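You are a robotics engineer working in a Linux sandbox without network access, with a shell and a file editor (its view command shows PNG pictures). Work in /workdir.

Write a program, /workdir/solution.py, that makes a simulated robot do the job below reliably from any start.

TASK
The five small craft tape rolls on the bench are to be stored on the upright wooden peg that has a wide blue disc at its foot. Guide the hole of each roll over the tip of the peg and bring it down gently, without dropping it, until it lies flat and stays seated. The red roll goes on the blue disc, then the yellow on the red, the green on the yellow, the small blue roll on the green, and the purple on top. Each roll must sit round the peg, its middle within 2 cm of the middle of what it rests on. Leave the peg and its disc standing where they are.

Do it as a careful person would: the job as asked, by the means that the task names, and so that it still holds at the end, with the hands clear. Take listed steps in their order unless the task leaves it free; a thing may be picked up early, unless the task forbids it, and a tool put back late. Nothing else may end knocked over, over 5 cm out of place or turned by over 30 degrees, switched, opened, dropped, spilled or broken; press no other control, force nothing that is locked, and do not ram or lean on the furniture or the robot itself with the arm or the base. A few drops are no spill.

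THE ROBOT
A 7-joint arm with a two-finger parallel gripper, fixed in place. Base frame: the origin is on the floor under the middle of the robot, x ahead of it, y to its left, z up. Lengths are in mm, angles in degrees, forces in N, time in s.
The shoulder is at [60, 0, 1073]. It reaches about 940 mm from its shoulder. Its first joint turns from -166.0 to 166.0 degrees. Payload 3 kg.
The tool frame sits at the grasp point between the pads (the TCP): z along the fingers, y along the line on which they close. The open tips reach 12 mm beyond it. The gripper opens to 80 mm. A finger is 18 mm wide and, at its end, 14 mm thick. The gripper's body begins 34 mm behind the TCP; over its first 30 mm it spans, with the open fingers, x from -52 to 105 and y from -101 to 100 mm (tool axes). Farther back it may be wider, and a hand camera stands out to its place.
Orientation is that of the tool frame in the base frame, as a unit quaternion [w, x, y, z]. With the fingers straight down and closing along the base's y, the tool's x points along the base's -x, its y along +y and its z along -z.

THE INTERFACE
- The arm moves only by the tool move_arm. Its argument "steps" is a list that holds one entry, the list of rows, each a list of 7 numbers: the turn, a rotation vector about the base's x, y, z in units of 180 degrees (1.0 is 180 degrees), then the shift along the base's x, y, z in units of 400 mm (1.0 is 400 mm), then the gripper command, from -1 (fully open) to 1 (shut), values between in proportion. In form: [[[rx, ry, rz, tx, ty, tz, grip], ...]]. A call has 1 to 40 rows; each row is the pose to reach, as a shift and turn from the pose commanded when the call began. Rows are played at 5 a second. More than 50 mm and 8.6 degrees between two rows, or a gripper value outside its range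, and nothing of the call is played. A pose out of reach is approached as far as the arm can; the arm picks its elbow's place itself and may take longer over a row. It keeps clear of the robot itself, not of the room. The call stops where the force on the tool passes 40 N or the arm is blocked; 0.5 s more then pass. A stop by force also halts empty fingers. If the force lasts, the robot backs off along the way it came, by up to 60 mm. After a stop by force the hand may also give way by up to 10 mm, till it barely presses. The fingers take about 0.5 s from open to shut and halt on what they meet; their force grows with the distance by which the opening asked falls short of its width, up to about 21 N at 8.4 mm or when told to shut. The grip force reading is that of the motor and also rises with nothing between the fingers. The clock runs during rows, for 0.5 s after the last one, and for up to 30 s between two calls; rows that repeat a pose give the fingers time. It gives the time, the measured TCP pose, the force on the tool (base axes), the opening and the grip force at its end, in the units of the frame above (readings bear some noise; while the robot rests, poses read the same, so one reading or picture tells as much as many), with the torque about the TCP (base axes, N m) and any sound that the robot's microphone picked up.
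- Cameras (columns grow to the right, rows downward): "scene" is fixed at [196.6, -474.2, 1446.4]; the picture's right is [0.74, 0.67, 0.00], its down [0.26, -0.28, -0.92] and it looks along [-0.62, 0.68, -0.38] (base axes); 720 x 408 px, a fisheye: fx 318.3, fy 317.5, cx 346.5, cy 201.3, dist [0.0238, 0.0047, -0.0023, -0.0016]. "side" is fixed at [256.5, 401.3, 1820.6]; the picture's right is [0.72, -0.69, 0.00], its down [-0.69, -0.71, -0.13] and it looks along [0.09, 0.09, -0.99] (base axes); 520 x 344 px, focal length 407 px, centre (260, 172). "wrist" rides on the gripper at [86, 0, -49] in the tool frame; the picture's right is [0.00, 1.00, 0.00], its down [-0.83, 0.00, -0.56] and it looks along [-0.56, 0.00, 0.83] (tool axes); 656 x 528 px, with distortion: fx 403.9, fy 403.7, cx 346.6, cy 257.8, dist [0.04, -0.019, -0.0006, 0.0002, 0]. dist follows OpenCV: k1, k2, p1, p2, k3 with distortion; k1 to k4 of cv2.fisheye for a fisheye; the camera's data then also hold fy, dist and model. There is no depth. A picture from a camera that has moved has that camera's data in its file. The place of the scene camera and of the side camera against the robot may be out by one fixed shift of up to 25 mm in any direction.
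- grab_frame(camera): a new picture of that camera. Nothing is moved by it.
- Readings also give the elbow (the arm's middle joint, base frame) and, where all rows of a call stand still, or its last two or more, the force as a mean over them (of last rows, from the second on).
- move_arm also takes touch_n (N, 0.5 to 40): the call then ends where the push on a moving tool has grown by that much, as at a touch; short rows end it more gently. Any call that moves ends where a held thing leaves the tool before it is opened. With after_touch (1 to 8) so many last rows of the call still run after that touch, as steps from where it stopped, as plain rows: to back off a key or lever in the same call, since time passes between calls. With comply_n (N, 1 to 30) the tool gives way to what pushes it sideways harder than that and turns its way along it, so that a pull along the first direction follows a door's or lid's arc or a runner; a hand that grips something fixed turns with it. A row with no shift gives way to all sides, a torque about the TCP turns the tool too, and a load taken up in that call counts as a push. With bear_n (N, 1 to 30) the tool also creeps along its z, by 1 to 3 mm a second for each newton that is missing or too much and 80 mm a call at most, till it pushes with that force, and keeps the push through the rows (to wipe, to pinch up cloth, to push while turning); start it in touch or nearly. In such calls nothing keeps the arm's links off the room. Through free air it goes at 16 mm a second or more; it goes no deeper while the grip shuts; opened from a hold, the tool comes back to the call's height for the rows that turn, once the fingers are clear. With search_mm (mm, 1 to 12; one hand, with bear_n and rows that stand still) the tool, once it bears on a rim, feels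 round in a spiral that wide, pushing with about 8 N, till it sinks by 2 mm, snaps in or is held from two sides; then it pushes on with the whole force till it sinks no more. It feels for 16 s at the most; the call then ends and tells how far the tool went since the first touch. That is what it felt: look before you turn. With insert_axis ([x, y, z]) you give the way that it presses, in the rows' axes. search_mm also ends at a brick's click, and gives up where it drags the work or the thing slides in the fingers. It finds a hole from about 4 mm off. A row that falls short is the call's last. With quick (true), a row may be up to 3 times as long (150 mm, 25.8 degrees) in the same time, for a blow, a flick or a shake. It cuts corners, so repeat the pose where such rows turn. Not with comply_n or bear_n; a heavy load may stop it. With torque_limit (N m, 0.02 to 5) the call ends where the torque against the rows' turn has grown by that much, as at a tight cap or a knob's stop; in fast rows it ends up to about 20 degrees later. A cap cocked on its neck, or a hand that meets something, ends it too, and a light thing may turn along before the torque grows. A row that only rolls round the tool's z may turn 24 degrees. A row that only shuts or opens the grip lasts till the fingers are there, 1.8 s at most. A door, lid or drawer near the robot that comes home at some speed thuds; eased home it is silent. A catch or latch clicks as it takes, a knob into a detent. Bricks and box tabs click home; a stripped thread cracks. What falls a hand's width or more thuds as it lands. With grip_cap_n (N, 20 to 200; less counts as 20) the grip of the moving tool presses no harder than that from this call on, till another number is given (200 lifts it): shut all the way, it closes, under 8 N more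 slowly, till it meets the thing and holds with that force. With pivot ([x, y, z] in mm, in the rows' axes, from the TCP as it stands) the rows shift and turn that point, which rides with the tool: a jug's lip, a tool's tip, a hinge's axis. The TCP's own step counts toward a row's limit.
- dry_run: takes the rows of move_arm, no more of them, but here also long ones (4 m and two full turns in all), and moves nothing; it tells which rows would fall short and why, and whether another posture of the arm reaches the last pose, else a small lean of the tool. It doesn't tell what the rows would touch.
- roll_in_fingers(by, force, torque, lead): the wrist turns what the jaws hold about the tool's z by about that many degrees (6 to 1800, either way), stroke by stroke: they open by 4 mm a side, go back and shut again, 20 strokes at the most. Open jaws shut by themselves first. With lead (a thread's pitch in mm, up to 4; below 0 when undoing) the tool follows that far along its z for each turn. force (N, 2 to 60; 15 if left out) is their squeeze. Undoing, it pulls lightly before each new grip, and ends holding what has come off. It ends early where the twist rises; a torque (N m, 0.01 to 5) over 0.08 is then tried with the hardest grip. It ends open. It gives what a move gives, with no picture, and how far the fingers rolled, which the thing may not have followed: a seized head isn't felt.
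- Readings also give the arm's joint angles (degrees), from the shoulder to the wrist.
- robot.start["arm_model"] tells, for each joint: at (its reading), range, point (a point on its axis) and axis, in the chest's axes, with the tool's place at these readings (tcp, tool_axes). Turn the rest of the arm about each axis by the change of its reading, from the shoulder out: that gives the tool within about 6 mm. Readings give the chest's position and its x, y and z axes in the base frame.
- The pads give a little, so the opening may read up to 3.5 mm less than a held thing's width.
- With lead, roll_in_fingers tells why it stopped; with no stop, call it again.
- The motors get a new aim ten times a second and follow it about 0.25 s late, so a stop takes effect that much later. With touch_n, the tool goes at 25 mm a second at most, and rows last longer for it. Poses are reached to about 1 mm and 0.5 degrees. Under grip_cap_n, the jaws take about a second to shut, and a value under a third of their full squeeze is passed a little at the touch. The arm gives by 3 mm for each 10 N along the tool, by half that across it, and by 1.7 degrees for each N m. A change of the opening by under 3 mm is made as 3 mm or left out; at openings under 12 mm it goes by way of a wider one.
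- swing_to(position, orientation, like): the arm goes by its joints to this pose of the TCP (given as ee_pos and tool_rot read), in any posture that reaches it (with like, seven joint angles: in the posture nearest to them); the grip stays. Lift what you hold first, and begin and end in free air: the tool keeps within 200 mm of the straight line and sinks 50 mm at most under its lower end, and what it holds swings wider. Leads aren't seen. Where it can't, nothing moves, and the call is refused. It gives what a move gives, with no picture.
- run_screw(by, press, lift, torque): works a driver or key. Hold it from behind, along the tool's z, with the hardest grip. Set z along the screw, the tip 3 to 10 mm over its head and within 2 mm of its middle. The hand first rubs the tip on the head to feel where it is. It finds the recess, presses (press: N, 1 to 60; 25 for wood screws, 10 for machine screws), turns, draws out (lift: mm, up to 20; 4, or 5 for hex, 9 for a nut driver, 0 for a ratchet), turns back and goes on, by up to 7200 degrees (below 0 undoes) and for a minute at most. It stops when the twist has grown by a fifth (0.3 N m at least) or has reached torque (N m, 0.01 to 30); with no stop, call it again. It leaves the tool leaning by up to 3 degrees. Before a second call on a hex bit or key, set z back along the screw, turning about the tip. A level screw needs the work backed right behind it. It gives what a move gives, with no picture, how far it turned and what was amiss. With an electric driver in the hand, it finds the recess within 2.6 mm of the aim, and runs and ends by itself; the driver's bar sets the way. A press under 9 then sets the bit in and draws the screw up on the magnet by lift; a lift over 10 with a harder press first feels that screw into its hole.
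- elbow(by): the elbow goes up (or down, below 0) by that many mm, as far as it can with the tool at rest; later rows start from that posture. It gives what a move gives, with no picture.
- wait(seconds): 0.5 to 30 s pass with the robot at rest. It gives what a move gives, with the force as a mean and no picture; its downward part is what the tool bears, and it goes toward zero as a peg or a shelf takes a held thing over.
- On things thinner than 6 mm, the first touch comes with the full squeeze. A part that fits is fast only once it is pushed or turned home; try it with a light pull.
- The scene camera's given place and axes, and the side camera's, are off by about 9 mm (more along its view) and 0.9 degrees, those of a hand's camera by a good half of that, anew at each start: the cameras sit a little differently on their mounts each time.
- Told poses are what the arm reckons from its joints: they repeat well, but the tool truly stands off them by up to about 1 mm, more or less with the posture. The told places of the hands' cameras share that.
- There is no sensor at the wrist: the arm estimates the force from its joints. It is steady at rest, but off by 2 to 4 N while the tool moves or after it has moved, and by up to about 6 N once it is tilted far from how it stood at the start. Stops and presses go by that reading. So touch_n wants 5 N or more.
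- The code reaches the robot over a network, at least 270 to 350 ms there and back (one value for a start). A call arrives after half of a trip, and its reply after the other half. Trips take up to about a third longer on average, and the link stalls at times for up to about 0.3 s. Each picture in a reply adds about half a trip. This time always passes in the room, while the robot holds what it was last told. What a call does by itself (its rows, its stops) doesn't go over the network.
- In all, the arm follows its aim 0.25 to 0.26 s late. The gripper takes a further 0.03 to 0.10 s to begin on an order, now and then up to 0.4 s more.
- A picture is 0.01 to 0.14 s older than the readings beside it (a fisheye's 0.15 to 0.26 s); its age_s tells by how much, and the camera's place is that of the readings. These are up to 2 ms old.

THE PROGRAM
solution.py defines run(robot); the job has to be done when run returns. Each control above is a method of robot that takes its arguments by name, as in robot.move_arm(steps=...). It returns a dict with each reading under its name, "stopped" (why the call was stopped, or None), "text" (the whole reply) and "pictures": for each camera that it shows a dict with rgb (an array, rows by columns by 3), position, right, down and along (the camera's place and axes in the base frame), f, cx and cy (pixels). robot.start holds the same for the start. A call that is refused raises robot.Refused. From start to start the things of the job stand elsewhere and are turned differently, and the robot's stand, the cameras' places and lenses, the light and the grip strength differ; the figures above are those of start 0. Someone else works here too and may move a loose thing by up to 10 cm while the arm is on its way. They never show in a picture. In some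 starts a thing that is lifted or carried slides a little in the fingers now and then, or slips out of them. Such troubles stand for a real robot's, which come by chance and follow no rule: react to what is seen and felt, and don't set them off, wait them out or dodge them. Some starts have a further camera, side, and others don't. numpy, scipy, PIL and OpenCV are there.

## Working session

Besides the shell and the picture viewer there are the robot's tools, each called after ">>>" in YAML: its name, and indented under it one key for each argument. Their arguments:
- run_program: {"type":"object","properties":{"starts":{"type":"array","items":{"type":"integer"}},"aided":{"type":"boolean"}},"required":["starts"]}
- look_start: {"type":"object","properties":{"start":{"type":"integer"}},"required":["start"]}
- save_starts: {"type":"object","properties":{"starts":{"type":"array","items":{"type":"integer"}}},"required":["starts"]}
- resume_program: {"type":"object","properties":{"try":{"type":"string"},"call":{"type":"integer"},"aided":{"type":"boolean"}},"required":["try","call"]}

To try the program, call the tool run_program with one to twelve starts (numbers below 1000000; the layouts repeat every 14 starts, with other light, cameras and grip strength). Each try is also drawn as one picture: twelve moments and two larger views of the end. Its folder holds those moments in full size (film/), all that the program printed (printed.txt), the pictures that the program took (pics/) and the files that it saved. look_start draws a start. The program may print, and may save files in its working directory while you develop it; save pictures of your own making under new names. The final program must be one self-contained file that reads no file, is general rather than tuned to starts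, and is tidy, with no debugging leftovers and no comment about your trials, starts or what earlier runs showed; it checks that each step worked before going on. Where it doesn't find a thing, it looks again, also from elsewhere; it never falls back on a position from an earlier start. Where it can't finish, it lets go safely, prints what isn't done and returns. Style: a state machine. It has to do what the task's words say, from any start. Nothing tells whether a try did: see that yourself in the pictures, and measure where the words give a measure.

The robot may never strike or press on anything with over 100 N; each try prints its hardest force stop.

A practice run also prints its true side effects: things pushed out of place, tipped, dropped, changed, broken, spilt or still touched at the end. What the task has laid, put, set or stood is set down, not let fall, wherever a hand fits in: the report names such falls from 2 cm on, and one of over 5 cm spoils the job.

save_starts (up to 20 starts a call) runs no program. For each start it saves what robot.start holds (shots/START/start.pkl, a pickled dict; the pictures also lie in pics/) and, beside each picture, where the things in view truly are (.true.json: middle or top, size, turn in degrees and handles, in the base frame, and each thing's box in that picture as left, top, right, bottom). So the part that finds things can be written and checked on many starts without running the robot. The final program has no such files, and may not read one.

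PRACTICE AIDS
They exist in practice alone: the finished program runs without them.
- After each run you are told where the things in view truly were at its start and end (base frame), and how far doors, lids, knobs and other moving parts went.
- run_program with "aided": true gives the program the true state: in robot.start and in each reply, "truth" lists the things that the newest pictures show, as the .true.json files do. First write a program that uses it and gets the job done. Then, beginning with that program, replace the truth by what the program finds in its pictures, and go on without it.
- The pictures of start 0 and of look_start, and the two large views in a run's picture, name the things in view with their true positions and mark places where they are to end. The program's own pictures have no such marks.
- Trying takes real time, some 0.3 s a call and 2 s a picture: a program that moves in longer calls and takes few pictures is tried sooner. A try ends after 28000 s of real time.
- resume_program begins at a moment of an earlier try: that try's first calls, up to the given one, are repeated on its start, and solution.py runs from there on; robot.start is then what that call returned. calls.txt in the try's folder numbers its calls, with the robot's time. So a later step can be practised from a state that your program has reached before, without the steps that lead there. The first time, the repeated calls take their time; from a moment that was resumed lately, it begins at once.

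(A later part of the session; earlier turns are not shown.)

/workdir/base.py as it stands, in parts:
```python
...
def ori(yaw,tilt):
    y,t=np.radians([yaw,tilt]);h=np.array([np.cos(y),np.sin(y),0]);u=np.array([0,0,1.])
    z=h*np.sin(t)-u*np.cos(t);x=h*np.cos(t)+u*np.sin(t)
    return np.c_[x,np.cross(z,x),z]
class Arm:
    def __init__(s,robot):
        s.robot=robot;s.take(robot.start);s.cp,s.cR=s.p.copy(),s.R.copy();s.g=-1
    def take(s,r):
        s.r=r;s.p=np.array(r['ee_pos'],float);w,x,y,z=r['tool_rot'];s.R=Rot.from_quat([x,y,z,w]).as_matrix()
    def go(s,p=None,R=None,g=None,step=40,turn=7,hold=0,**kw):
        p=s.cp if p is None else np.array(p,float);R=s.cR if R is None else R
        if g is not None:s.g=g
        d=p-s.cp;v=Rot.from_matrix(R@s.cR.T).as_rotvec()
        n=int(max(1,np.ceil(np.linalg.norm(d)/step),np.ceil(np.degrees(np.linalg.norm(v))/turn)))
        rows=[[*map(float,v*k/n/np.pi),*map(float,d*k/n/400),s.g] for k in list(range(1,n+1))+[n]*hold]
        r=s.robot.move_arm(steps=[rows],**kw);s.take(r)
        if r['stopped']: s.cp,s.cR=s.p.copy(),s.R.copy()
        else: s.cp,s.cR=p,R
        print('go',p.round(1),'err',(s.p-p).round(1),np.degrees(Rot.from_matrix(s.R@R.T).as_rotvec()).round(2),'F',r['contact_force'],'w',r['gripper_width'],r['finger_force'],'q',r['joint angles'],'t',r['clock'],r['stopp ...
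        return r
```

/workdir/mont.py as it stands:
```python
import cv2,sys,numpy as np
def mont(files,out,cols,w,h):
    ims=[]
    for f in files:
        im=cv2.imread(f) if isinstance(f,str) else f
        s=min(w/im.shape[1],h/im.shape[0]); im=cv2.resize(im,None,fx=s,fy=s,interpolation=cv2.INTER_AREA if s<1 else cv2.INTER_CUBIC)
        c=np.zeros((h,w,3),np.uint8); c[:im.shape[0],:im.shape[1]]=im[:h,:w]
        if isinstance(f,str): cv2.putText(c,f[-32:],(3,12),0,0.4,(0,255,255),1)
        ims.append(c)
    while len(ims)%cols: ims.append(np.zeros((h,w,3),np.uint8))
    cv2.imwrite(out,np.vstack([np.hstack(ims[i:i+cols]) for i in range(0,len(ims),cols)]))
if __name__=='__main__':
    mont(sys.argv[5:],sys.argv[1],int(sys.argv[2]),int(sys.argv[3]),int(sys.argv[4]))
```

```bash
cd /workdir; cut -c1-330 runs/002_start10/printed.txt; ls runs/002_start10 runs/002_start10/pics | head -30
```

```text
go [ 490. -110. 1050.] err [-0.4 -0.7 -0.5] [-0.07  0.09  0.21] F [1.1, -0.6, -1.4] w 79.9 0.0 q [27.4, -21.4, -39.8, 139.4, -16.1, 58.4, -76.9] t 3.1 None []
clock: 3.1
ee_pos: [489.6, -110.7, 1049.5]
tool_rot: [-0.001, -0.61, 0.792, 0.0]
contact_force: [1.1, -0.6, -1.4]
wrist_torque: [0.06, 0.18, 0.09]
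gripper_width: 79.9
finger_force: 0.0
joint angles: [27.4, -21.4, -39.8, 139.4, -16.1, 58.4, -76.9]
elbow: [34.2, -73.1, 1390.1]
joints allow a turn about the tool's z of: [210.0, -160.0]
chest position: [0.1, 0.1, 1073.0]
chest axes: [[1.0, -0.0001, 0.0], [0.0001, 1.0, 0.0], [0.0, 0.0, 1.0]] dict_keys(['stopped', 'text', 'clock', 'ee_pos', 'tool_rot', 'contact_force', 'wrist_torque', 'gripper_width', 'finger_force', 'joint angles', 'elbow', "joints allow a turn about the tool's z of", 'chest position', 'chest axes', 'truth', 'pictures'])
go [ 490. -110.  935.] err [-0.5  0.1 -0.3] [-0.07  0.09  0.05] F [1.6, -1.3, -1.0] w 47.9 0.0 q [30.3, -6.9, -45.3, 147.0, -8.2, 38.1, -83.4] t 4.6 None []
go [ 490. -110.  900.] err [ 0.5  0.  12.9] [-0.23  0.11  0.05] F [1.1, -1.0, -0.6] w 47.9 0.1 q [31.1, -2.6, -45.8, 147.7, -3.6, 34.2, -86.8] t 8.4 stopped in row 14: the force on the tool changed by as much as was asked; the commanded pose now lies on the row's line, as far along as the tool got []
TILT 0 [ 490.5 -110.   912.9]
clock: 8.4
ee_pos: [490.5, -110.0, 912.9]
tool_rot: [-0.002, -0.609, 0.793, -0.001]
contact_force: [1.1, -1.0, -0.6]
wrist_torque: [0.04, 0.03, 0.17]
gripper_width: 47.9
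finger_force: 0.1
joint angles: [31.1, -2.6, -45.8, 147.7, -3.6, 34.2, -86.8]
elbow: [128.0, -28.0, 1391.1]
joints allow a turn about the tool's z of: [200.0, -120.0]
chest position: [0.1, 0.1, 1073.0]
chest axes: [[1.0, 0.0, 0.0], [0.0, 1.0, 0.0], [0.0, 0.0, 1.0]]
stopped in row 14: the force on the tool changed by as much as was asked; the commanded pose now lies on the row's line, as far along as the tool got
go [ 490. -110.  960.] err [-0.6  0.  -0.1] [0. 0. 0.] F [1.1, 0.4, -2.3] w 47.9 0.0 q [28.8, -11.0, -43.7, 145.9, -11.5, 42.6, -80.9] t 9.7 None []
go [ 490. -110.  935.] err [-0.8 -0.2 -0.1] [ 0.2  -0.52 -0.  ] F [2.4, 0.0, -0.9] w 47.9 0.0 q [27.3, -1.8, -33.1, 143.1, -40.5, 51.0, -51.0] t 11.6 None []
go [ 490. -110.  900.] err [ 0.   0.1 15.9] [ 0.15 -0.1  -0.04] F [1.6, 0.9, 0.3] w 47.9 0.1 q [26.9, 1.5, -33.0, 143.1, -40.0, 48.3, -50.5] t 14.8 stopped in row 12: the force on the tool changed by as much as was asked; the commanded pose now lies on the row's line, as far along as the tool got []
TILT 30 [ 490.  -109.9  915.9]
go [ 490. -110.  960.] err [-0.4 -0.2  0.1] [0. 0. 0.] F [1.4, 0.0, -1.6] w 47.9 0.0 q [27.0, -5.1, -32.1, 142.0, -40.1, 55.5, -52.7] t 16.1 None []
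go [ 490. -110.  935.] err [0.1 0.  0.2] [-0.03 -0.13  0.46] F [2.2, 0.1, -0.6] w 47.9 0.0 q [29.0, 3.7, -29.0, 139.5, -48.6, 61.9, -42.1] t 17.6 None []
go [ 490. -110.  900.] err [-0.6  0.1 15.7] [ 0.16 -0.03  0.32] F [2.4, 0.2, 0.1] w 47.9 0.0 q [28.4, 6.5, -28.9, 139.8, -48.7, 59.0, -40.7] t 21.0 stopped in row 12: the force on the tool changed by as much as was asked; the commanded pose now lies on the row's line, as far along as the tool got []
TILT 45 [ 489.4 -109.9  915.7]
go [ 490. -110.  960.] err [-0.5 -0.2  0.6] [0. 0. 0.] F [2.8, 0.4, -1.1] w 47.9 0.2 q [28.7, 0.0, -28.3, 139.2, -48.5, 65.3, -44.0] t 22.2 None []
go [ 490. -110.  935.] err [ 0.3 -0.2  0.2] [-0.26 -0.17 -0.24] F [2.4, 0.4, -1.0] w 47.9 0.0 q [29.2, 6.1, -27.4, 138.1, -50.3, 65.8, -39.1] t 23.4 None []
go [ 490. -110.  900.] err [ 0.2 -0.1 15.7] [-0.15 -0.14 -0.34] F [3.1, -0.4, -1.6] w 47.9 0.0 q [28.7, 8.9, -27.2, 138.2, -50.3, 63.2, -37.8] t 26.7 stopped in row 12: the force on the tool changed by as much as was asked; the commanded pose now lies on the row's line, as far along as the tool got []
TILT 50 [ 490.2 -110.1  915.7]
go [ 490. -110.  960.] err [-0.2 -0.3  0. ] [ 0.06 -0.08  0.03] F [3.2, -0.2, -1.7] w 47.9 0.2 q [29.1, 2.5, -26.9, 137.9, -50.4, 69.0, -41.0] t 28.1 None []
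go [ 490. -110.  955.] err [ 0.3  0.  -0.3] [-0.07 -0.05  0.09] F [3.5, 0.8, -0.1] w 47.9 0.1 q [29.9, 5.6, -26.1, 136.9, -52.2, 71.7, -38.8] t 29.1 None []
go [ 490. -110.  900.] err [-0.4  0.1 17.8] [ 0.1  -0.11  0.02] F [3.0, -0.7, -0.3] w 47.9 0.1 q [29.0, 10.7, -25.8, 137.1, -52.1, 67.1, -35.9] t 34.2 stopped in row 21: the force on the tool changed by as much as was asked; the commanded pose now lies on the row's line, as far along as the tool got []
TILT 55 [ 489.6 -109.9  917.8]
go [ 490. -110.  960.] err [ 0.2 -0.8 -0.4] [-0.06  0.08 -0.03] F [2.9, 0.9, -0.9] w 47.9 0.0 q [29.3, 4.8, -25.6, 136.9, -52.3, 72.3, -39.2] t 36.8 None []
go [ 490. -110.  955.] err [ 0.6 -0.3 -0.5] [-0.2   0.21 -0.13] F [3.2, 1.1, -1.7] w 47.9 0.0 q [30.2, 8.2, -24.9, 135.5, -53.7, 75.5, -37.1] t 37.9 None []
go [ 490. -110.  900.] err [ 0.6  0.2 23.7] [-0.02  0.23 -0.06] F [3.3, 0.1, 0.4] w 47.9 0.0 q [29.4, 12.5, -24.5, 135.5, -53.4, 71.9, -34.7] t 42.4 stopped in row 18: the force on the tool changed by as much as was asked; the commanded pose now lies on the row's line, as far along as the tool got []
TILT 60 [ 490.6 -109.8  923.7]
go [ 490. -110.  960.] err [-0.4 -0.9  0.4] [0. 0. 0.] F [3.5, 1.4, -2.5] w 47.9 0.0 q [29.8, 7.2, -24.5, 135.7, -53.9, 76.1, -37.5] t 43.7 None []
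go [ 490. -110.  955.] err [0.  0.3 0.4] [-0.05 -0.23  0.41] F [3.2, 0.6, -0.6] w 47.9 0.0 q [30.7, 10.1, -23.9, 135.0, -55.7, 78.7, -34.9] t 44.8 None []
go [ 490. -110.  900.] err [-0.4 -0.6 29.1] [-0.05 -0.23  0.41] F [3.3, 0.2, 0.9] w 47.9 0.1 q [29.9, 13.8, -23.6, 134.8, -55.5, 75.8, -32.8] t 48.8 stopped in row 15: the force on the tool changed by as much as was asked; the commanded pose now lies on the row's line, as far along as the tool got []
TILT 65 [ 489.6 -110.6  929.1]
go [ 490. -110.  960.] err [-0.4  0.1  0.8] [ 0.13  0.15 -0.19] F [3.4, 1.7, -0.9] w 47.9 0.2 q [30.3, 9.5, -23.5, 134.8, -55.6, 79.4, -35.5] t 49.9 None []
go [ 490. -110.  955.] err [0.4 0.8 0.7] [ 0.3   0.13 -0.2 ] F [4.4, 1.4, -0.7] w 47.9 0.1 q [31.1, 13.0, -23.1, 133.3, -56.3, 82.5, -33.9] t 51.0 None []
go [ 490. -110.  900.] err [-0.1  0.5 34.2] [ 0.24  0.17 -0.02] F [3.0, 0.6, 0.4] w 47.9 0.0 q [30.5, 15.9, -22.7, 133.2, -56.0, 80.3, -32.2] t 54.3 stopped in row 12: the force on the tool changed by as much as was asked; the commanded pose now lies on the row's line, as far along as the tool got []
TILT 70 [ 489.9 -109.5  934.2]
go [ 490. -110.  960.] err [0.  0.1 0.5] [ 0.11  0.01 -0.11] F [2.6, 0.5, -0.7] w 47.9 0.2 q [30.9, 12.2, -22.8, 133.5, -56.5, 83.0, -34.3] t 55.4 None []
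{'stopped': None, 'text': 'would fall short: row 1 (row 1: the arm is stretched; short by 287.0 mm and 0.0 degrees; no clear posture reaches the last pose from here)', 'would fall short': 'row 1 (row 1: the arm is stretched; short by 287.0 mm and 0.0 degrees; no clear posture reaches the last pose from here)', 'truth': [{'name':
runs/002_start10:
calls.txt
film
film.png
pics
printed.txt
solution.py

runs/002_start10/pics:
000_scene.json
000_scene.png
000_side.json
000_side.png
000_wrist.json
000_wrist.png
021_scene.json
021_scene.png
022_wrist.json
022_wrist.png
```

View /workdir/runs/002_start10/film.png

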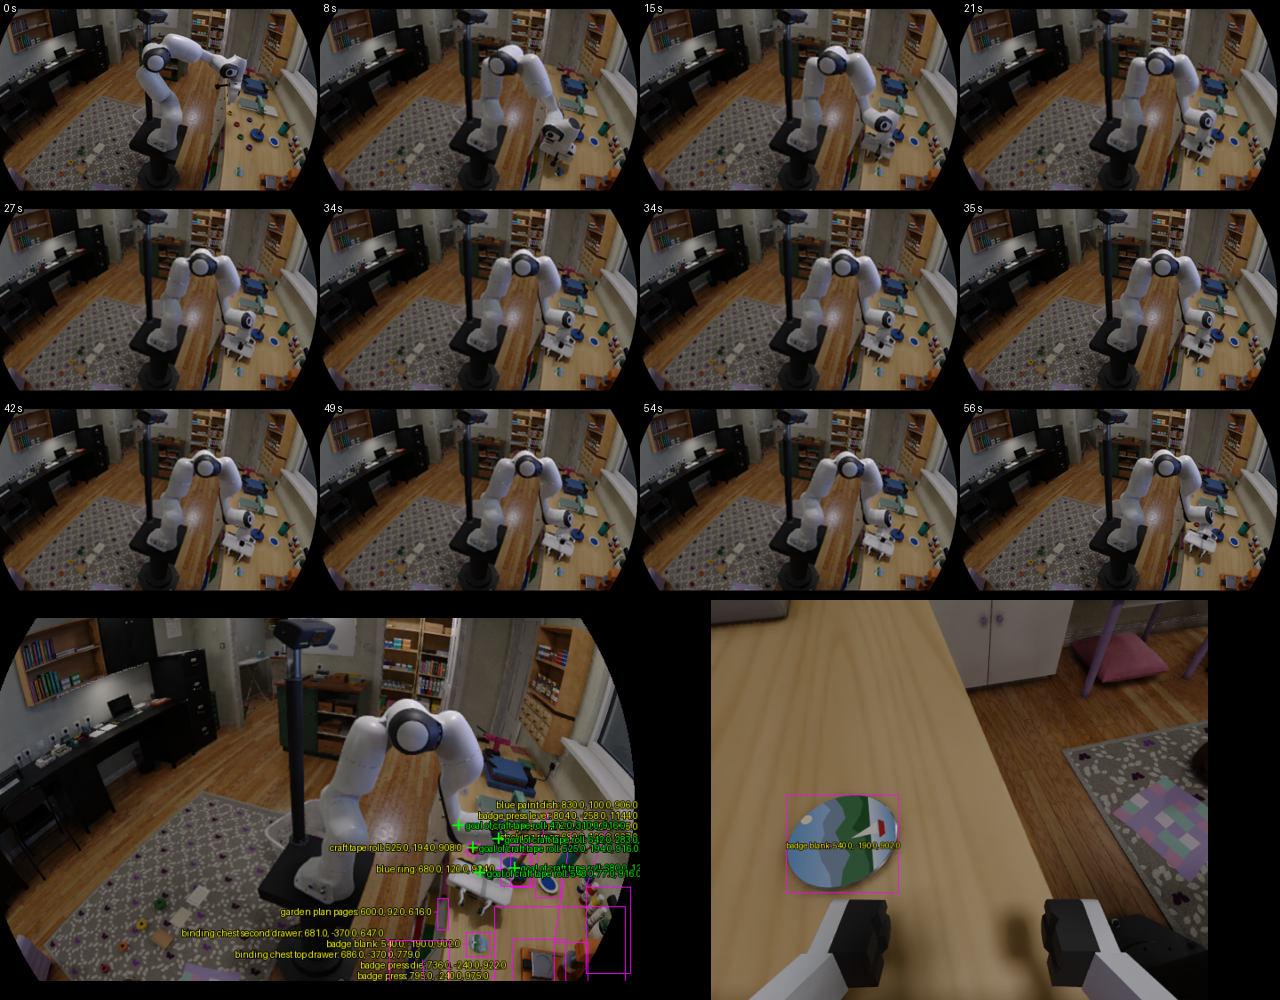

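```bash
cd /workdir; sed -i "s/^        print('go'/        if s.verbose: print('go'/; s/^class Arm:/class Arm:\n    verbose=False/" base.py; cat base.py > solution.py; cat >> solution.py <<'E'
def peg(a):
    for t in a.r['truth']:
        if t['name']=='stacking rings': return np.array(t['centre'][:2]+[1035.]),t['tilt']
def run(robot):
    a=Arm(robot)
    R=ori(-90,0)
    a.go([680,120,1100],R)
    for x,y in [(x,0) for x in (0,15,25,35,45,55,65,75,85,100,-15,-25,-35,-45,-55,-65)]+[(-45,40),(-45,-40),(-45,80),(-45,-80),(45,40),(45,-40),(45,80),(45,-80)]:
        p,_=peg(a);c=p-R@[x,y,0]
        a.go(c+[0,0,20]);a.go(c+[0,0,-20])
        r=a.go(c+[0,0,-86],step=3,touch_n=5)
        p2,t=peg(a)
        print(x,y,'tip in tool',(R.T@(p2-a.p)).round(1),'moved',p2-p,t,bool(r['stopped']))
        a.go(c+[0,0,20])
E
```

```text
(no output)
```

>>> run_program:
  starts: [10]
  aided: true

```text
start 10: the program ran to its end; ended at 199 s after 97 calls; force stops 0; side effects: none; picture: runs/003_start10/film.png
truly, at the start (base frame, mm): craft tape roll middle [525.0, 194.0, 908.0], turned -99.0 degrees; blue ring middle [680.0, 120.0, 924.0], turned 180.0 degrees; craft tape roll middle [472.0, 310.0, 908.0], turned -102.0 degrees; craft tape roll middle [548.0, 77.0, 907.0], turned 96.0 degrees; craft tape roll middle [642.0, 283.0, 908.0], turned 152.0 degrees; craft tape roll middle [611.0, 0.0, 908.0], turned -88.0 degrees; stacking rings middle [680.0, 120.0, 967.0], turned -180.0 degrees; embossing roller pattern flap middle [647.0, 480.0, 938.0], turned to -0.0 degrees (shut 0.0, open 110.0); embossing roller platform middle [650.0, 480.0, 929.0], slid to 0.0 (shut 0.0, open 220.0); badge blank middle [540.0, -190.0, 902.0], turned -90.0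 degrees
truly, at the end (base frame, mm): craft tape roll middle [525.0, 194.0, 908.0], turned -99.0 degrees; blue ring middle [680.0, 118.0, 924.0], turned 180.0 degrees; craft tape roll middle [472.0, 310.0, 908.0], turned -102.0 degrees; craft tape roll middle [548.0, 77.0, 907.0], turned 96.0 degrees; craft tape roll middle [642.0, 283.0, 908.0], turned 152.0 degrees; craft tape roll middle [611.0, 0.0, 908.0], turned -88.0 degrees; stacking rings middle [680.0, 118.0, 967.0], turned 180.0 degrees; blue paint dish middle [830.0, 100.0, 906.0], turned -180.0 degrees; embossing roller pattern flap middle [647.0, 480.0, 938.0], turned to -0.0 degrees (shut 0.0, open 110.0); embossing roller platform middle [650.0, 480.0, 929.0], slid to 0.0 (shut 0.0, open 220.0); flat paint brush middle [941.0, 198.0, 987.0], turned -178.0 degrees; embossing roller crank middle [760.0, 461.0, 959.0], turned to 0.0 degrees (shut 0.0, open 840.0); brush pot middle [940.0, 220.0, 948.0], turned 180.0 degrees; embossing roller middle [760.0, 480.0, 945.0], turned -90.0 degrees; badge blank middle [540.0, -190.0, 902.0], turned -90.0 degrees; acrylic paint bottle middle [1000.0, 110.0, 947.0], turned -90.0 degrees
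truly, parts that move: embossing roller pattern flap turns from 0 (shut) to 110 (open) degrees: -0 at the start, -0 to -0 on the way, -0 at the end; embossing roller platform slides from 0 (shut) to 220 (open) mm: 0 at the start, 0 to 0 on the way, 0 at the end; embossing roller crank turns from 0 (shut) to 840 (open) degrees: 0 at the start, 0 to 0 on the way, 0 at the end; badge press die slides from 0 (shut) to 80 (open) mm: 0 at the start, 0 to 0 on the way, 0 at the end; badge press ram slides from 0 (shut) to 25 (open) mm: -0 at the start, -0 to -0 on the way, -0 at the end; badge press lever turns from 0 (shut) to 60 (open) degrees: -0 at the start, -0 to -0 on the way, -0 at the end
0 0 tip in tool [  0.3   0.7 -32.8] moved [0. 0. 0.] 0 True
15 0 tip in tool [ 14.5   0.  -33. ] moved [0. 0. 0.] 0 True
25 0 tip in tool [ 26.9  -0.7 -84.3] moved [ 0. -2.  0.] 0 True
35 0 tip in tool [ 35.1   0.6 -81.4] moved [0. 0. 0.] 0 True
45 0 tip in tool [ 45.3  -0.1 -77. ] moved [0. 0. 0.] 0 True
55 0 tip in tool [ 54.8  -0.4 -73.4] moved [0. 0. 0.] 0 True
65 0 tip in tool [ 65.3   0.7 -69.1] moved [0. 0. 0.] 0 True
75 0 tip in tool [ 74.6  -0.2 -55.5] moved [0. 0. 0.] 0 True
85 0 tip in tool [ 84.8  -0.5 -49. ] moved [0. 0. 0.] 0 True
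100 0 tip in tool [100.8   0.2 -47.9] moved [0. 0. 0.] 0 True
-15 0 tip in tool [-15.5  -0.  -32.8] moved [0. 0. 0.] 0 True
-25 0 tip in tool [-24.7  -0.4 -33.5] moved [0. 0. 0.] 0 True
-35 0 tip in tool [-35.2   0.1 -43.8] moved [0. 0. 0.] 0 True
-45 0 tip in tool [-44.8  -0.2 -43.9] moved [0. 0. 0.] 0 True
-55 0 tip in tool [-54.8   0.5 -43.8] moved [0. 0. 0.] 0 True
-65 0 tip in tool [-65.6  -0.2 -86.2] moved [0. 0. 0.] 0 False
-45 40 tip in tool [-45.   39.7 -85.9] moved [0. 0. 0.] 0 False
-45 -40 tip in tool [-45.7 -40.2 -86.2] moved [0. 0. 0.] 0 False
-45 80 tip in tool [-45.3  79.6 -86. ] moved [0. 0. 0.] 0 False
-45 -80 tip in tool [-45.7 -80.2 -86. ] moved [0. 0. 0.] 0 False
45 40 tip in tool [ 44.8  40.  -85.9] moved [0. 0. 0.] 0 False
45 -40 tip in tool [ 44.8 -40.4 -86.4] moved [0. 0. 0.] 0 False
45 80 tip in tool [ 44.7  80.  -86. ] moved [0. 0. 0.] 0 False
45 -80 tip in tool [ 44.3 -80.3 -86.1] moved [0. 0. 0.] 0 False
```

```bash
cd /workdir
cat base.py > solution.py; cat >> solution.py <<'E'
import json
S=np.array([60.,0,0])
def cyl(p): return np.degrees(np.arctan2(p[1],p[0]-60)),np.hypot(p[0]-60,p[1])
def hv(y): return np.array([np.cos(np.radians(y)),np.sin(np.radians(y)),0])
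def at(az,r,z): return S+hv(az)*r+[0,0,z]
def rolls(a): return [t for t in a.r['truth'] if t['name']=='craft tape roll']
def run(robot):
    a=Arm(robot);log=[]
    def snap(tag):
        r=robot.grab_frame(camera='wrist');a.take(r)
        log.append(dict(tag=tag,pic=r['pictures']['wrist'],p=a.p,R=a.R,truth=r['truth'],w=r['gripper_width']))
    R0=[np.array(t['centre']) for t in rolls(a)]
    peg=np.array([t['centre'] for t in a.r['truth'] if t['name']=='blue ring'][0]);peg[2]=900
    az,_=cyl(a.p)
    a.go(at(az,520,1280),ori(az-180,12));snap('survey')
    az,pr=cyl(peg)
    a.go(at(az,520,1280),ori(az-180,12));snap('survey')
    a.go(at(az,560,1230),ori(az-250,34));snap('survey')
    a.go(at(az,540,1200),ori(az-160,20));snap('survey')
    a.go(at(az,600,1200),ori(az-70,44));snap('survey')
    for i,c in enumerate(R0):
        az,r=cyl(c);best=None
        for psi in np.arange(-25,-np.interp(r,[600,700,770,870],[140,100,80,55])-1,-5):
            h=hv(az+psi);s=hv(az+psi+90);cl=30
            for o,rad,tall in [(peg,58,0),(peg,22,1)]+[(o,22,0) for o in R0[i+1:]]:
                u,v=(o-c)@h,abs((o-c)@s)
                for (u0,u1,v1) in ([(-40,12,46),(-95,-40,30)] if not tall else [(-110,-14,102),(-250,-50,60)]):
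                    cl=min(cl,np.hypot(max(u0-u,u-u1,0),max(v-v1,0))-rad)
            sc=cl-abs(psi+60)*.05
            if best is None or sc>best[0]: best=(sc,psi,cl)
        yaw=az+best[1];R=ori(yaw,48);h=hv(yaw)
        g=c-4.5*h;g[2]=917
        a.go(g+[0,0,160]-10*h,R,g=-0.5);snap('over%d'%i)
        c=np.array(rolls(a)[i]['centre']);g=c-4.5*h;g[2]=917
        a.go(g+[0,0,40]);snap('near%d'%i)
        r=a.go(g,step=5,touch_n=6);snap('at%d'%i)
        print(i,best,r['stopped'],r['joint angles'])
        r=a.go(g=1,hold=3);snap('shut%d'%i)
        a.go(g+[0,0,160]);snap('lift%d'%i)
        def rel():
            t=rolls(a)[i];return (a.R.T@(t['centre']-a.p)).round(1),t['tilt'],a.r['gripper_width']
        print('  lift',rel(),r['finger_force'])
        yaw=cyl(peg)[0]-60;R=ori(yaw,48);h=hv(yaw)
        a.go(peg+[0,0,172]-48*h,R);snap('pegA%d'%i)
        a.go(peg+[0,0,180]-48*h,ori(yaw,30));snap('pegB%d'%i)
        a.go(peg+[0,0,162]-4.5*h,R);snap('pegC%d'%i)
        print('  peg',rel())
        off=np.array(rolls(a)[i]['centre'])-a.p;off[2]=0
        a.go(peg+[0,0,160]-off)
        r=a.go(peg+[0,0,34+15*i+13]-off,step=5,touch_n=6);snap('seat%d'%i)
        print('  seat',a.p,bool(r['stopped']),r['contact_force'],rel(),rolls(a)[i]['centre'],r['joint angles'])
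        a.go(g=-0.5,hold=2)
        a.go(a.cp+[0,0,30]-10*h,step=15)
        a.go(peg+[0,0,172]-48*h);snap('done%d'%i)
        print('  done',rolls(a)[i]['centre'],rolls(a)[i]['tilt'])
        a.go(peg+[0,0,175]-120*h,ori(yaw,55));snap('check%d'%i)
    az,pr=cyl(peg)
    a.go(at(az,pr-130,1080),ori(az-150,0),g=-1);snap('final')
    pickle.dump(log,open('log.pkl','wb'))
E
cp solution.py aided1.py
```

```text
(no output)
```

>>> run_program:
  starts: [0,5,10]
  aided: true

```text
start 0: the program crashed; ended at 3 s after 2 calls; force stops 0; side effects: none; picture: runs/004_start0/film.png
truly, at the start (base frame, mm): craft tape roll middle [350.0, 562.0, 908.0], turned 145.0 degrees; blue ring middle [467.0, 636.0, 924.0], turned -135.0 degrees; craft tape roll middle [294.0, 703.0, 908.0], turned -53.0 degrees; craft tape roll middle [432.0, 375.0, 908.0], turned 150.0 degrees; craft tape roll middle [471.0, 767.0, 908.0], turned -139.0 degrees; craft tape roll middle [513.0, 519.0, 908.0], turned -107.0 degrees; badge blank middle [587.0, 318.0, 902.0], turned -45.0 degrees; stacking rings middle [467.0, 636.0, 967.0], turned -135.0 degrees
truly, at the end (base frame, mm): craft tape roll middle [350.0, 562.0, 908.0], turned 145.0 degrees; blue ring middle [467.0, 636.0, 924.0], turned -135.0 degrees; craft tape roll middle [294.0, 703.0, 908.0], turned -53.0 degrees; craft tape roll middle [432.0, 375.0, 908.0], turned 150.0 degrees; craft tape roll middle [471.0, 767.0, 908.0], turned -139.0 degrees; craft tape roll middle [513.0, 519.0, 908.0], turned -107.0 degrees; stacking rings middle [467.0, 636.0, 967.0], turned -135.0 degrees; badge blank middle [587.0, 318.0, 902.0], turned -45.0 degrees
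Traceback (most recent call last):
  File "solution.py", line 38, in run
    a.go(at(az,520,1280),ori(az-180,12));snap('survey')
                                         ~~~~^^^^^^^^^^
  File "solution.py", line 33, in snap
    r=robot.grab_frame(camera='wrist');a.take(r)
                                       ~~~~~~^^^
  File "solution.py", line 12, in take
    s.r=r;s.p=np.array(r['ee_pos'],float);w,x,y,z=r['tool_rot'];s.R=Rot.from_quat([x,y,z,w]).as_matrix()
                       ~^^^^^^^^^^
KeyError: 'ee_pos'

start 5: the program crashed; ended at 2 s after 2 calls; force stops 0; side effects: none; picture: runs/004_start5/film.png
truly, at the start (base frame, mm): craft tape roll middle [438.0, 523.0, 908.0], turned -119.0 degrees; blue ring middle [511.0, 592.0, 924.0], turned -135.0 degrees; craft tape roll middle [260.0, 616.0, 908.0], turned 176.0 degrees; craft tape roll middle [470.0, 450.0, 907.0], turned 82.0 degrees; craft tape roll middle [476.0, 698.0, 908.0], turned -152.0 degrees; craft tape roll middle [606.0, 549.0, 908.0], turned -53.0 degrees; badge blank middle [552.0, 354.0, 902.0], turned -45.0 degrees
truly, at the end (base frame, mm): craft tape roll middle [438.0, 523.0, 908.0], turned -119.0 degrees; blue ring middle [511.0, 592.0, 924.0], turned -135.0 degrees; craft tape roll middle [260.0, 616.0, 908.0], turned 176.0 degrees; craft tape roll middle [470.0, 450.0, 907.0], turned 82.0 degrees; craft tape roll middle [476.0, 698.0, 908.0], turned -152.0 degrees; craft tape roll middle [606.0, 549.0, 908.0], turned -53.0 degrees; badge blank middle [552.0, 354.0, 902.0], turned -45.0 degrees; badge press lever middle [866.0, 412.0, 1144.0], turned to -0.0 degrees (shut 0.0, open 60.0)
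truly, parts that move: badge press lever turns from 0 (shut) to 60 (open) degrees: -0 at the start, -0 to -0 on the way, -0 at the end
Traceback (most recent call last):
  File "solution.py", line 38, in run
    a.go(at(az,520,1280),ori(az-180,12));snap('survey')
                                         ~~~~^^^^^^^^^^
  File "solution.py", line 33, in snap
    r=robot.grab_frame(camera='wrist');a.take(r)
                                       ~~~~~~^^^
  File "solution.py", line 12, in take
    s.r=r;s.p=np.array(r['ee_pos'],float);w,x,y,z=r['tool_rot'];s.R=Rot.from_quat([x,y,z,w]).as_matrix()
                       ~^^^^^^^^^^
KeyError: 'ee_pos'

start 10: the program crashed; ended at 3 s after 2 calls; force stops 0; side effects: none; picture: runs/004_start10/film.png
truly, at the start (base frame, mm): craft tape roll middle [525.0, 194.0, 908.0], turned -99.0 degrees; blue ring middle [680.0, 120.0, 924.0], turned 180.0 degrees; craft tape roll middle [472.0, 310.0, 908.0], turned -102.0 degrees; craft tape roll middle [548.0, 77.0, 907.0], turned 96.0 degrees; craft tape roll middle [642.0, 283.0, 908.0], turned 152.0 degrees; craft tape roll middle [611.0, 0.0, 908.0], turned -88.0 degrees; stacking rings middle [680.0, 120.0, 967.0], turned -180.0 degrees; embossing roller pattern flap middle [647.0, 480.0, 938.0], turned to -0.0 degrees (shut 0.0, open 110.0); embossing roller platform middle [650.0, 480.0, 929.0], slid to 0.0 (shut 0.0, open 220.0); badge blank middle [540.0, -190.0, 902.0], turned -90.0 degrees
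truly, at the end (base frame, mm): craft tape roll middle [525.0, 194.0, 908.0], turned -99.0 degrees; blue ring middle [680.0, 120.0, 924.0], turned 180.0 degrees; craft tape roll middle [472.0, 310.0, 908.0], turned -102.0 degrees; craft tape roll middle [548.0, 77.0, 907.0], turned 96.0 degrees; craft tape roll middle [642.0, 283.0, 908.0], turned 152.0 degrees; craft tape roll middle [611.0, 0.0, 908.0], turned -88.0 degrees; stacking rings middle [680.0, 120.0, 967.0], turned -180.0 degrees; embossing roller pattern flap middle [647.0, 480.0, 938.0], turned to -0.0 degrees (shut 0.0, open 110.0); embossing roller platform middle [650.0, 480.0, 929.0], slid to 0.0 (shut 0.0, open 220.0)
truly, parts that move: embossing roller pattern flap turns from 0 (shut) to 110 (open) degrees: -0 at the start, -0 to -0 on the way, -0 at the end; embossing roller platform slides from 0 (shut) to 220 (open) mm: 0 at the start, 0 to 0 on the way, 0 at the end
Traceback (most recent call last):
  File "solution.py", line 38, in run
    a.go(at(az,520,1280),ori(az-180,12));snap('survey')
                                         ~~~~^^^^^^^^^^
  File "solution.py", line 33, in snap
    r=robot.grab_frame(camera='wrist');a.take(r)
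                                       ~~~~~~^^^
  File "solution.py", line 12, in take
    s.r=r;s.p=np.array(r['ee_pos'],float);w,x,y,z=r['tool_rot'];s.R=Rot.from_quat([x,y,z,w]).as_matrix()
                       ~^^^^^^^^^^
KeyError: 'ee_pos'
```

```bash
cd /workdir; sed -i "s/r=robot.grab_frame(camera='wrist');a.take(r)/r=robot.grab_frame(camera='wrist');a.r['truth']=r['truth']/; s/w=r\['gripper_width'\]))/w=a.r['gripper_width']))/" solution.py; cp solution.py aided1.py
```

```text
(no output)
```

>>> run_program:
  starts: [5]
  aided: true

```text
start 5: the program ran to its end; ended at 171 s after 137 calls; force stops 1, the hardest at 57 N; side effects: none; picture: runs/005_start5/film.png
truly, at the start (base frame, mm): craft tape roll middle [438.0, 523.0, 908.0], turned -119.0 degrees; blue ring middle [511.0, 592.0, 924.0], turned -135.0 degrees; craft tape roll middle [260.0, 616.0, 908.0], turned 176.0 degrees; craft tape roll middle [470.0, 450.0, 907.0], turned 82.0 degrees; craft tape roll middle [476.0, 698.0, 908.0], turned -152.0 degrees; craft tape roll middle [606.0, 549.0, 908.0], turned -53.0 degrees; badge blank middle [552.0, 354.0, 902.0], turned -45.0 degrees
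truly, at the end (base frame, mm): craft tape roll middle [511.0, 593.0, 942.0], turned -145.0 degrees; blue ring middle [511.0, 592.0, 924.0], turned -135.0 degrees; craft tape roll middle [511.0, 592.0, 957.0], turned 156.0 degrees; craft tape roll middle [511.0, 593.0, 972.0], turned 82.0 degrees; craft tape roll middle [511.0, 593.0, 987.0], turned -148.0 degrees; craft tape roll middle [606.0, 549.0, 908.0], turned -53.0 degrees; stacking rings middle [511.0, 592.0, 967.0], turned -135.0 degrees; badge blank middle [552.0, 354.0, 902.0], turned -45.0 degrees; blue paint dish middle [631.0, 684.0, 906.0], turned -135.0 degrees; flat paint brush middle [641.0, 832.0, 987.0], turned -133.0 degrees; badge press die middle [805.0, 377.0, 922.0], slid to 0.0 (shut 0.0, open 80.0); brush pot middle [624.0, 846.0, 948.0], turned -135.0 degrees; badge press lever middle [866.0, 412.0, 1144.0], turned to -0.0 degrees (shut 0.0, open 60.0)
truly, parts that move: badge press lever turns from 0 (shut) to 60 (open) degrees: -0 at the start, -0 to -0 on the way, -0 at the end; badge press die slides from 0 (shut) to 80 (open) mm: 0 at the start, 0 to 0 on the way, 0 at the end; badge press ram slides from 0 (shut) to 25 (open) mm: 0 at the start, 0 to 0 on the way, 0 at the end; embossing roller pattern flap turns from 0 (shut) to 110 (open) degrees: -0 at the start, -0 to -0 on the way, -0 at the end; embossing roller crank turns from 0 (shut) to 840 (open) degrees: 0 at the start, 0 to 0 on the way, 0 at the end; embossing roller platform slides from 0 (shut) to 220 (open) mm: 0 at the start, 0 to 0 on the way, 0 at the end
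0 (np.float64(10.206916608958437), np.float64(-35.0), np.float64(11.456916608958437)) None [39.5, 22.4, 17.3, 119.6, -99.2, 31.1, -58.2]
  lift (array([-3. , -0.3,  9.4]), 0, 43.3) 40.7
  peg (array([-4.4,  0.7,  9.7]), 0, 43.3)
  seat [506.3 593.6 951.6] True [-1.5, 3.5, 0.0] (array([-4. ,  0. ,  9.9]), 0, 43.3) [511.0, 593.0, 942.0] [47.2, 37.5, 16.9, 90.6, -72.0, 56.9, -68.5]
  done [511.0, 593.0, 942.0] 0
1 (np.float64(30.0), np.float64(-60.0), 30) None [57.8, 27.3, 24.8, 113.0, -79.6, 54.7, -55.6]
  lift (array([-4.6, -0.3,  9.6]), 0, 42.4) 40.8
  peg (array([-4.7,  0.3,  9.7]), 0, 42.4)
  seat [507.1 592.4 966.9] True [0.6, 3.0, -0.3] (array([-4.7, -0.1,  9.6]), 0, 42.4) [511.0, 592.0, 957.0] [47.6, 36.0, 16.2, 90.7, -69.9, 57.1, -70.4]
  done [511.0, 592.0, 957.0] 0
2 (np.float64(29.75), np.float64(-55.0), 30) None [42.1, 19.7, 13.7, 122.5, -81.2, 46.1, -53.6]
  lift (array([-4.9,  0.4,  8.3]), 0, 42.8) 41.0
  peg (array([-4. ,  0.4,  8.8]), 1, 42.8)
  seat [507.6 592.5 981.3] True [0.0, 2.0, -1.7] (array([-4.6,  0.1,  8.8]), 0, 42.8) [511.0, 592.0, 972.0] [47.8, 34.7, 16.0, 90.8, -69.2, 57.1, -71.4]
  done [511.0, 592.0, 972.0] 0
3 (np.float64(8.15603521799936), np.float64(-70.0), np.float64(8.65603521799936)) None [59.9, 59.1, 15.2, 58.0, -66.7, 69.8, -73.4]
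  lift (array([-3.8,  0.1,  8.4]), 0, 43.3) 40.6
  peg (array([-5.4,  0.2,  9.5]), 0, 43.3)
  seat [507.9 593.1 996.8] True [-1.7, 1.9, -0.4] (array([-4.6, -0.5,  9.6]), 0, 43.3) [512.0, 593.0, 987.0] [47.3, 34.0, 17.1, 89.9, -68.3, 59.0, -72.8]
  done [512.0, 593.0, 987.0] 0
4 (np.float64(-23.5), np.float64(-30.0), np.float64(-22.0)) stopped in row 3: the force on the tool changed by as much as was asked; the commanded pose now lies on the row's line, as far along as the tool got [34.0, 33.3, 13.6, 94.5, -73.7, 25.8, -89.0]
  lift (array([-119.2,    9.1,  118.6]), 0, 0.0) 31.9
  peg (array([-45.2,  29.7, 181. ]), 0, 0.0)
  seat [ 410.8  635.5 1007. ] False [-1.2, 2.9, 0.8] (array([ 62.5,  59.6, 218.9]), 0, 0.0) [606.0, 549.0, 908.0] [55.7, 33.4, 18.9, 89.1, -65.6, 67.2, -69.4]
  done [606.0, 549.0, 908.0] 0
```

```bash
cd /workdir; ls runs/005_start5; python3 -c "
import pickle,cv2
from mont import mont
L=pickle.load(open('runs/005_start5/log.pkl','rb'))
ims=[]
for l in L:
    if l['tag'] in ('survey','over0','near0','shut0','pegA0','pegB0','pegC0','seat0','done0','lift1','pegA2','pegB2','pegC2','done3','check3','final'):
        im=l['pic']['rgb'][:,:,::-1].copy();cv2.putText(im,l['tag'],(5,25),0,0.9,(0,255,255),2);ims.append(im)
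mont(ims,'v/a.png',5,390,314)
"
```

```text
calls.txt
film
film.png
log.pkl
pics
printed.txt
solution.py
```

View /workdir/v/a.png

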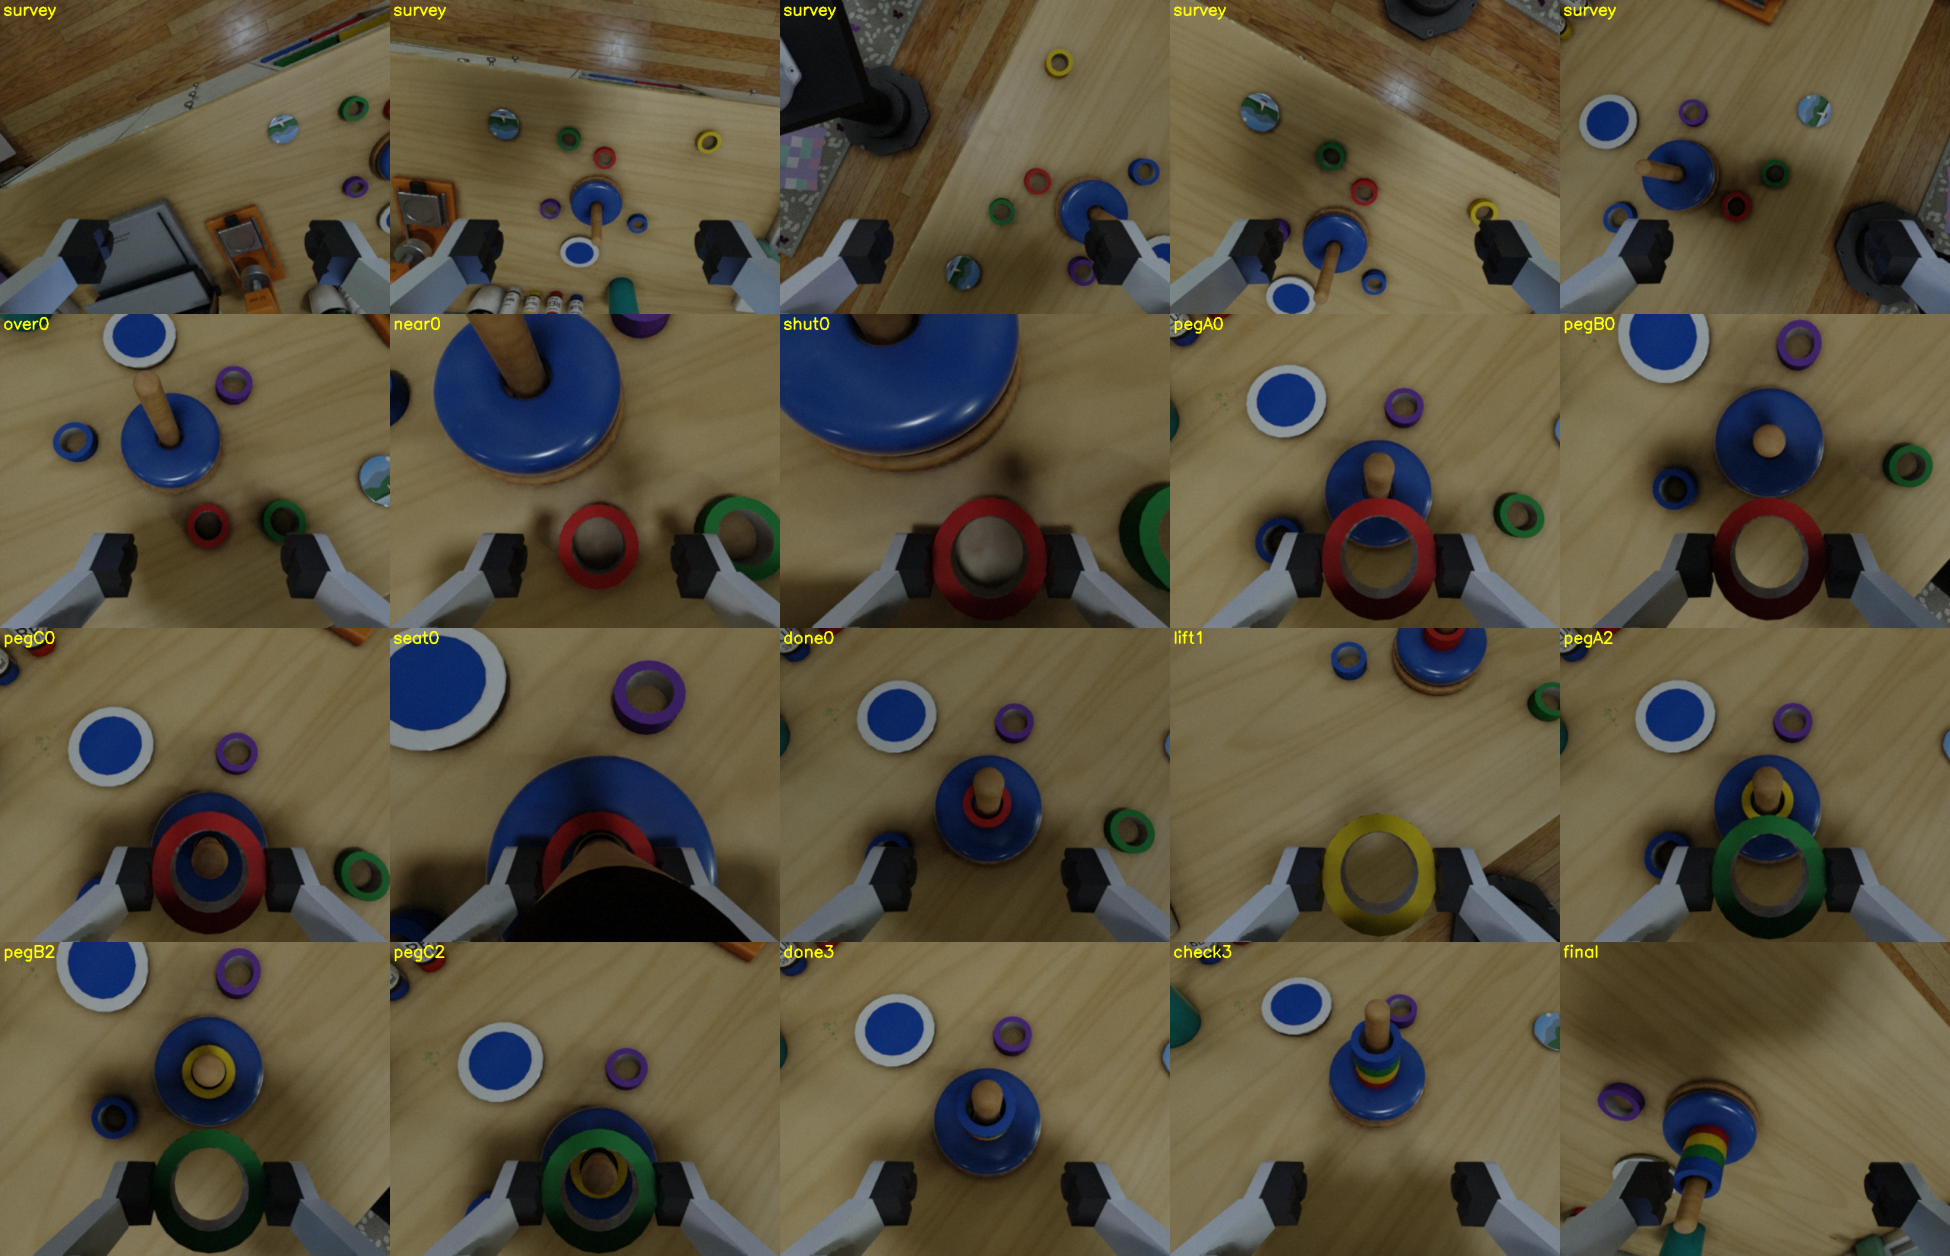

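```bash
cd /workdir; cat > col.py <<'E'
import cv2,json,numpy as np,glob,pickle
names=['red','yellow','green','blue','purple'];H=[0,50,130,220,272]
for s in range(20):
    im=cv2.imread(f'shots/{s}/pics/000_wrist.png');f=cv2.GaussianBlur(im,(3,3),0).astype(np.float32)/255
    hsv=cv2.cvtColor(f,cv2.COLOR_BGR2HSV)
    ts=[t for t in json.load(open(f'shots/{s}/pics/000_wrist.true.json'))['things'] if t['name']=='craft tape roll']
    o=''
    w=hsv[(abs(hsv[...,0]-40)<15)&(hsv[...,1]>.25)&(hsv[...,1]<.6)]
    o+='wood %d %.2f %.2f|'%tuple(np.median(w,0))
    for n,h,t in zip(names,H,ts):
        b=t.get('box')
        if not b or b[2]-b[0]<20 or b[3]-b[1]<15: continue
        p=hsv[max(b[1],0):b[3],max(b[0],0):b[2]].reshape(-1,3);d=(p[:,0]-h+180)%360-180
        m=(abs(d)<(35 if n not in('red','yellow') else 12))&(p[:,1]>(.7 if n=='yellow' else .4))
        if m.sum()>30: o+=' %s %d %.2f %.2f'%(n[0],np.median(d[m])+h,*np.median(p[m,1:],0))
    print(s,o)
L=pickle.load(open('runs/005_start5/log.pkl','rb'))
from mont import mont
ims=[]
for l in L:
    if l['tag'] in ('shut1','over1','near1'):
        f=cv2.GaussianBlur(l['pic']['rgb'].astype(np.float32)/255,(0,0),.8);hsv=cv2.cvtColor(f,cv2.COLOR_RGB2HSV)
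        ims+=[l['pic']['rgb'][:,:,::-1],cv2.applyColorMap((hsv[...,1]*255).astype(np.uint8),cv2.COLORMAP_JET),cv2.applyColorMap(np.clip((hsv[...,0]-20)*6,0,255).astype(np.uint8),cv2.COLORMAP_JET)]
mont(ims,'v/a.png',3,440,354)
E
python3 col.py
```

```text
0 wood 34 0.40 0.52| g 130 0.69 0.27 p 275 0.62 0.34
1 wood 37 0.37 0.54| r 1 0.76 0.50 y 50 0.81 0.64 g 130 0.67 0.27 b 223 0.76 0.33 p 269 0.60 0.38
2 wood 35 0.45 0.59| r 4 0.92 0.36 g 121 0.65 0.38 p 280 0.62 0.29
3 wood 39 0.39 0.44|
4 wood 36 0.44 0.56| r 3 0.78 0.57 g 118 0.60 0.37 p 285 0.57 0.35
5 wood 43 0.41 0.44|
6 wood 35 0.42 0.53| r 3 0.80 0.52 g 121 0.60 0.40
7 wood 35 0.39 0.52| r 2 0.81 0.40 y 48 0.85 0.56 g 125 0.67 0.22 b 224 0.77 0.34 p 272 0.67 0.25
8 wood 34 0.38 0.49| r 0 0.81 0.40 y 49 0.82 0.57 g 131 0.67 0.30 b 223 0.77 0.42 p 270 0.65 0.31
9 wood 37 0.40 0.49| r 1 0.79 0.45 g 130 0.68 0.32 p 269 0.64 0.35
10 wood 36 0.38 0.52| r 1 0.79 0.46 y 50 0.83 0.60 g 127 0.67 0.34 b 223 0.75 0.34 p 275 0.63 0.27
11 wood 37 0.41 0.55| r 0 0.76 0.56 g 128 0.67 0.21 p 268 0.64 0.38
12 wood 35 0.39 0.60| r 2 0.77 0.52 y 47 0.83 0.63 g 123 0.65 0.31 b 221 0.71 0.40 p 280 0.60 0.33
13 wood 35 0.42 0.45| g 133 0.67 0.31 p 267 0.68 0.26
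14 wood 37 0.46 0.53| g 128 0.62 0.39 p 279 0.58 0.36
15 wood 37 0.41 0.45| r 3 0.85 0.38 y 45 0.91 0.45 g 124 0.68 0.26
16 wood 36 0.35 0.50|
17 wood 34 0.49 0.47| p 282 0.61 0.31
18 wood 37 0.42 0.61| r 4 0.91 0.36 g 121 0.62 0.41 p 280 0.58 0.34
19 wood 37 0.47 0.49|
```

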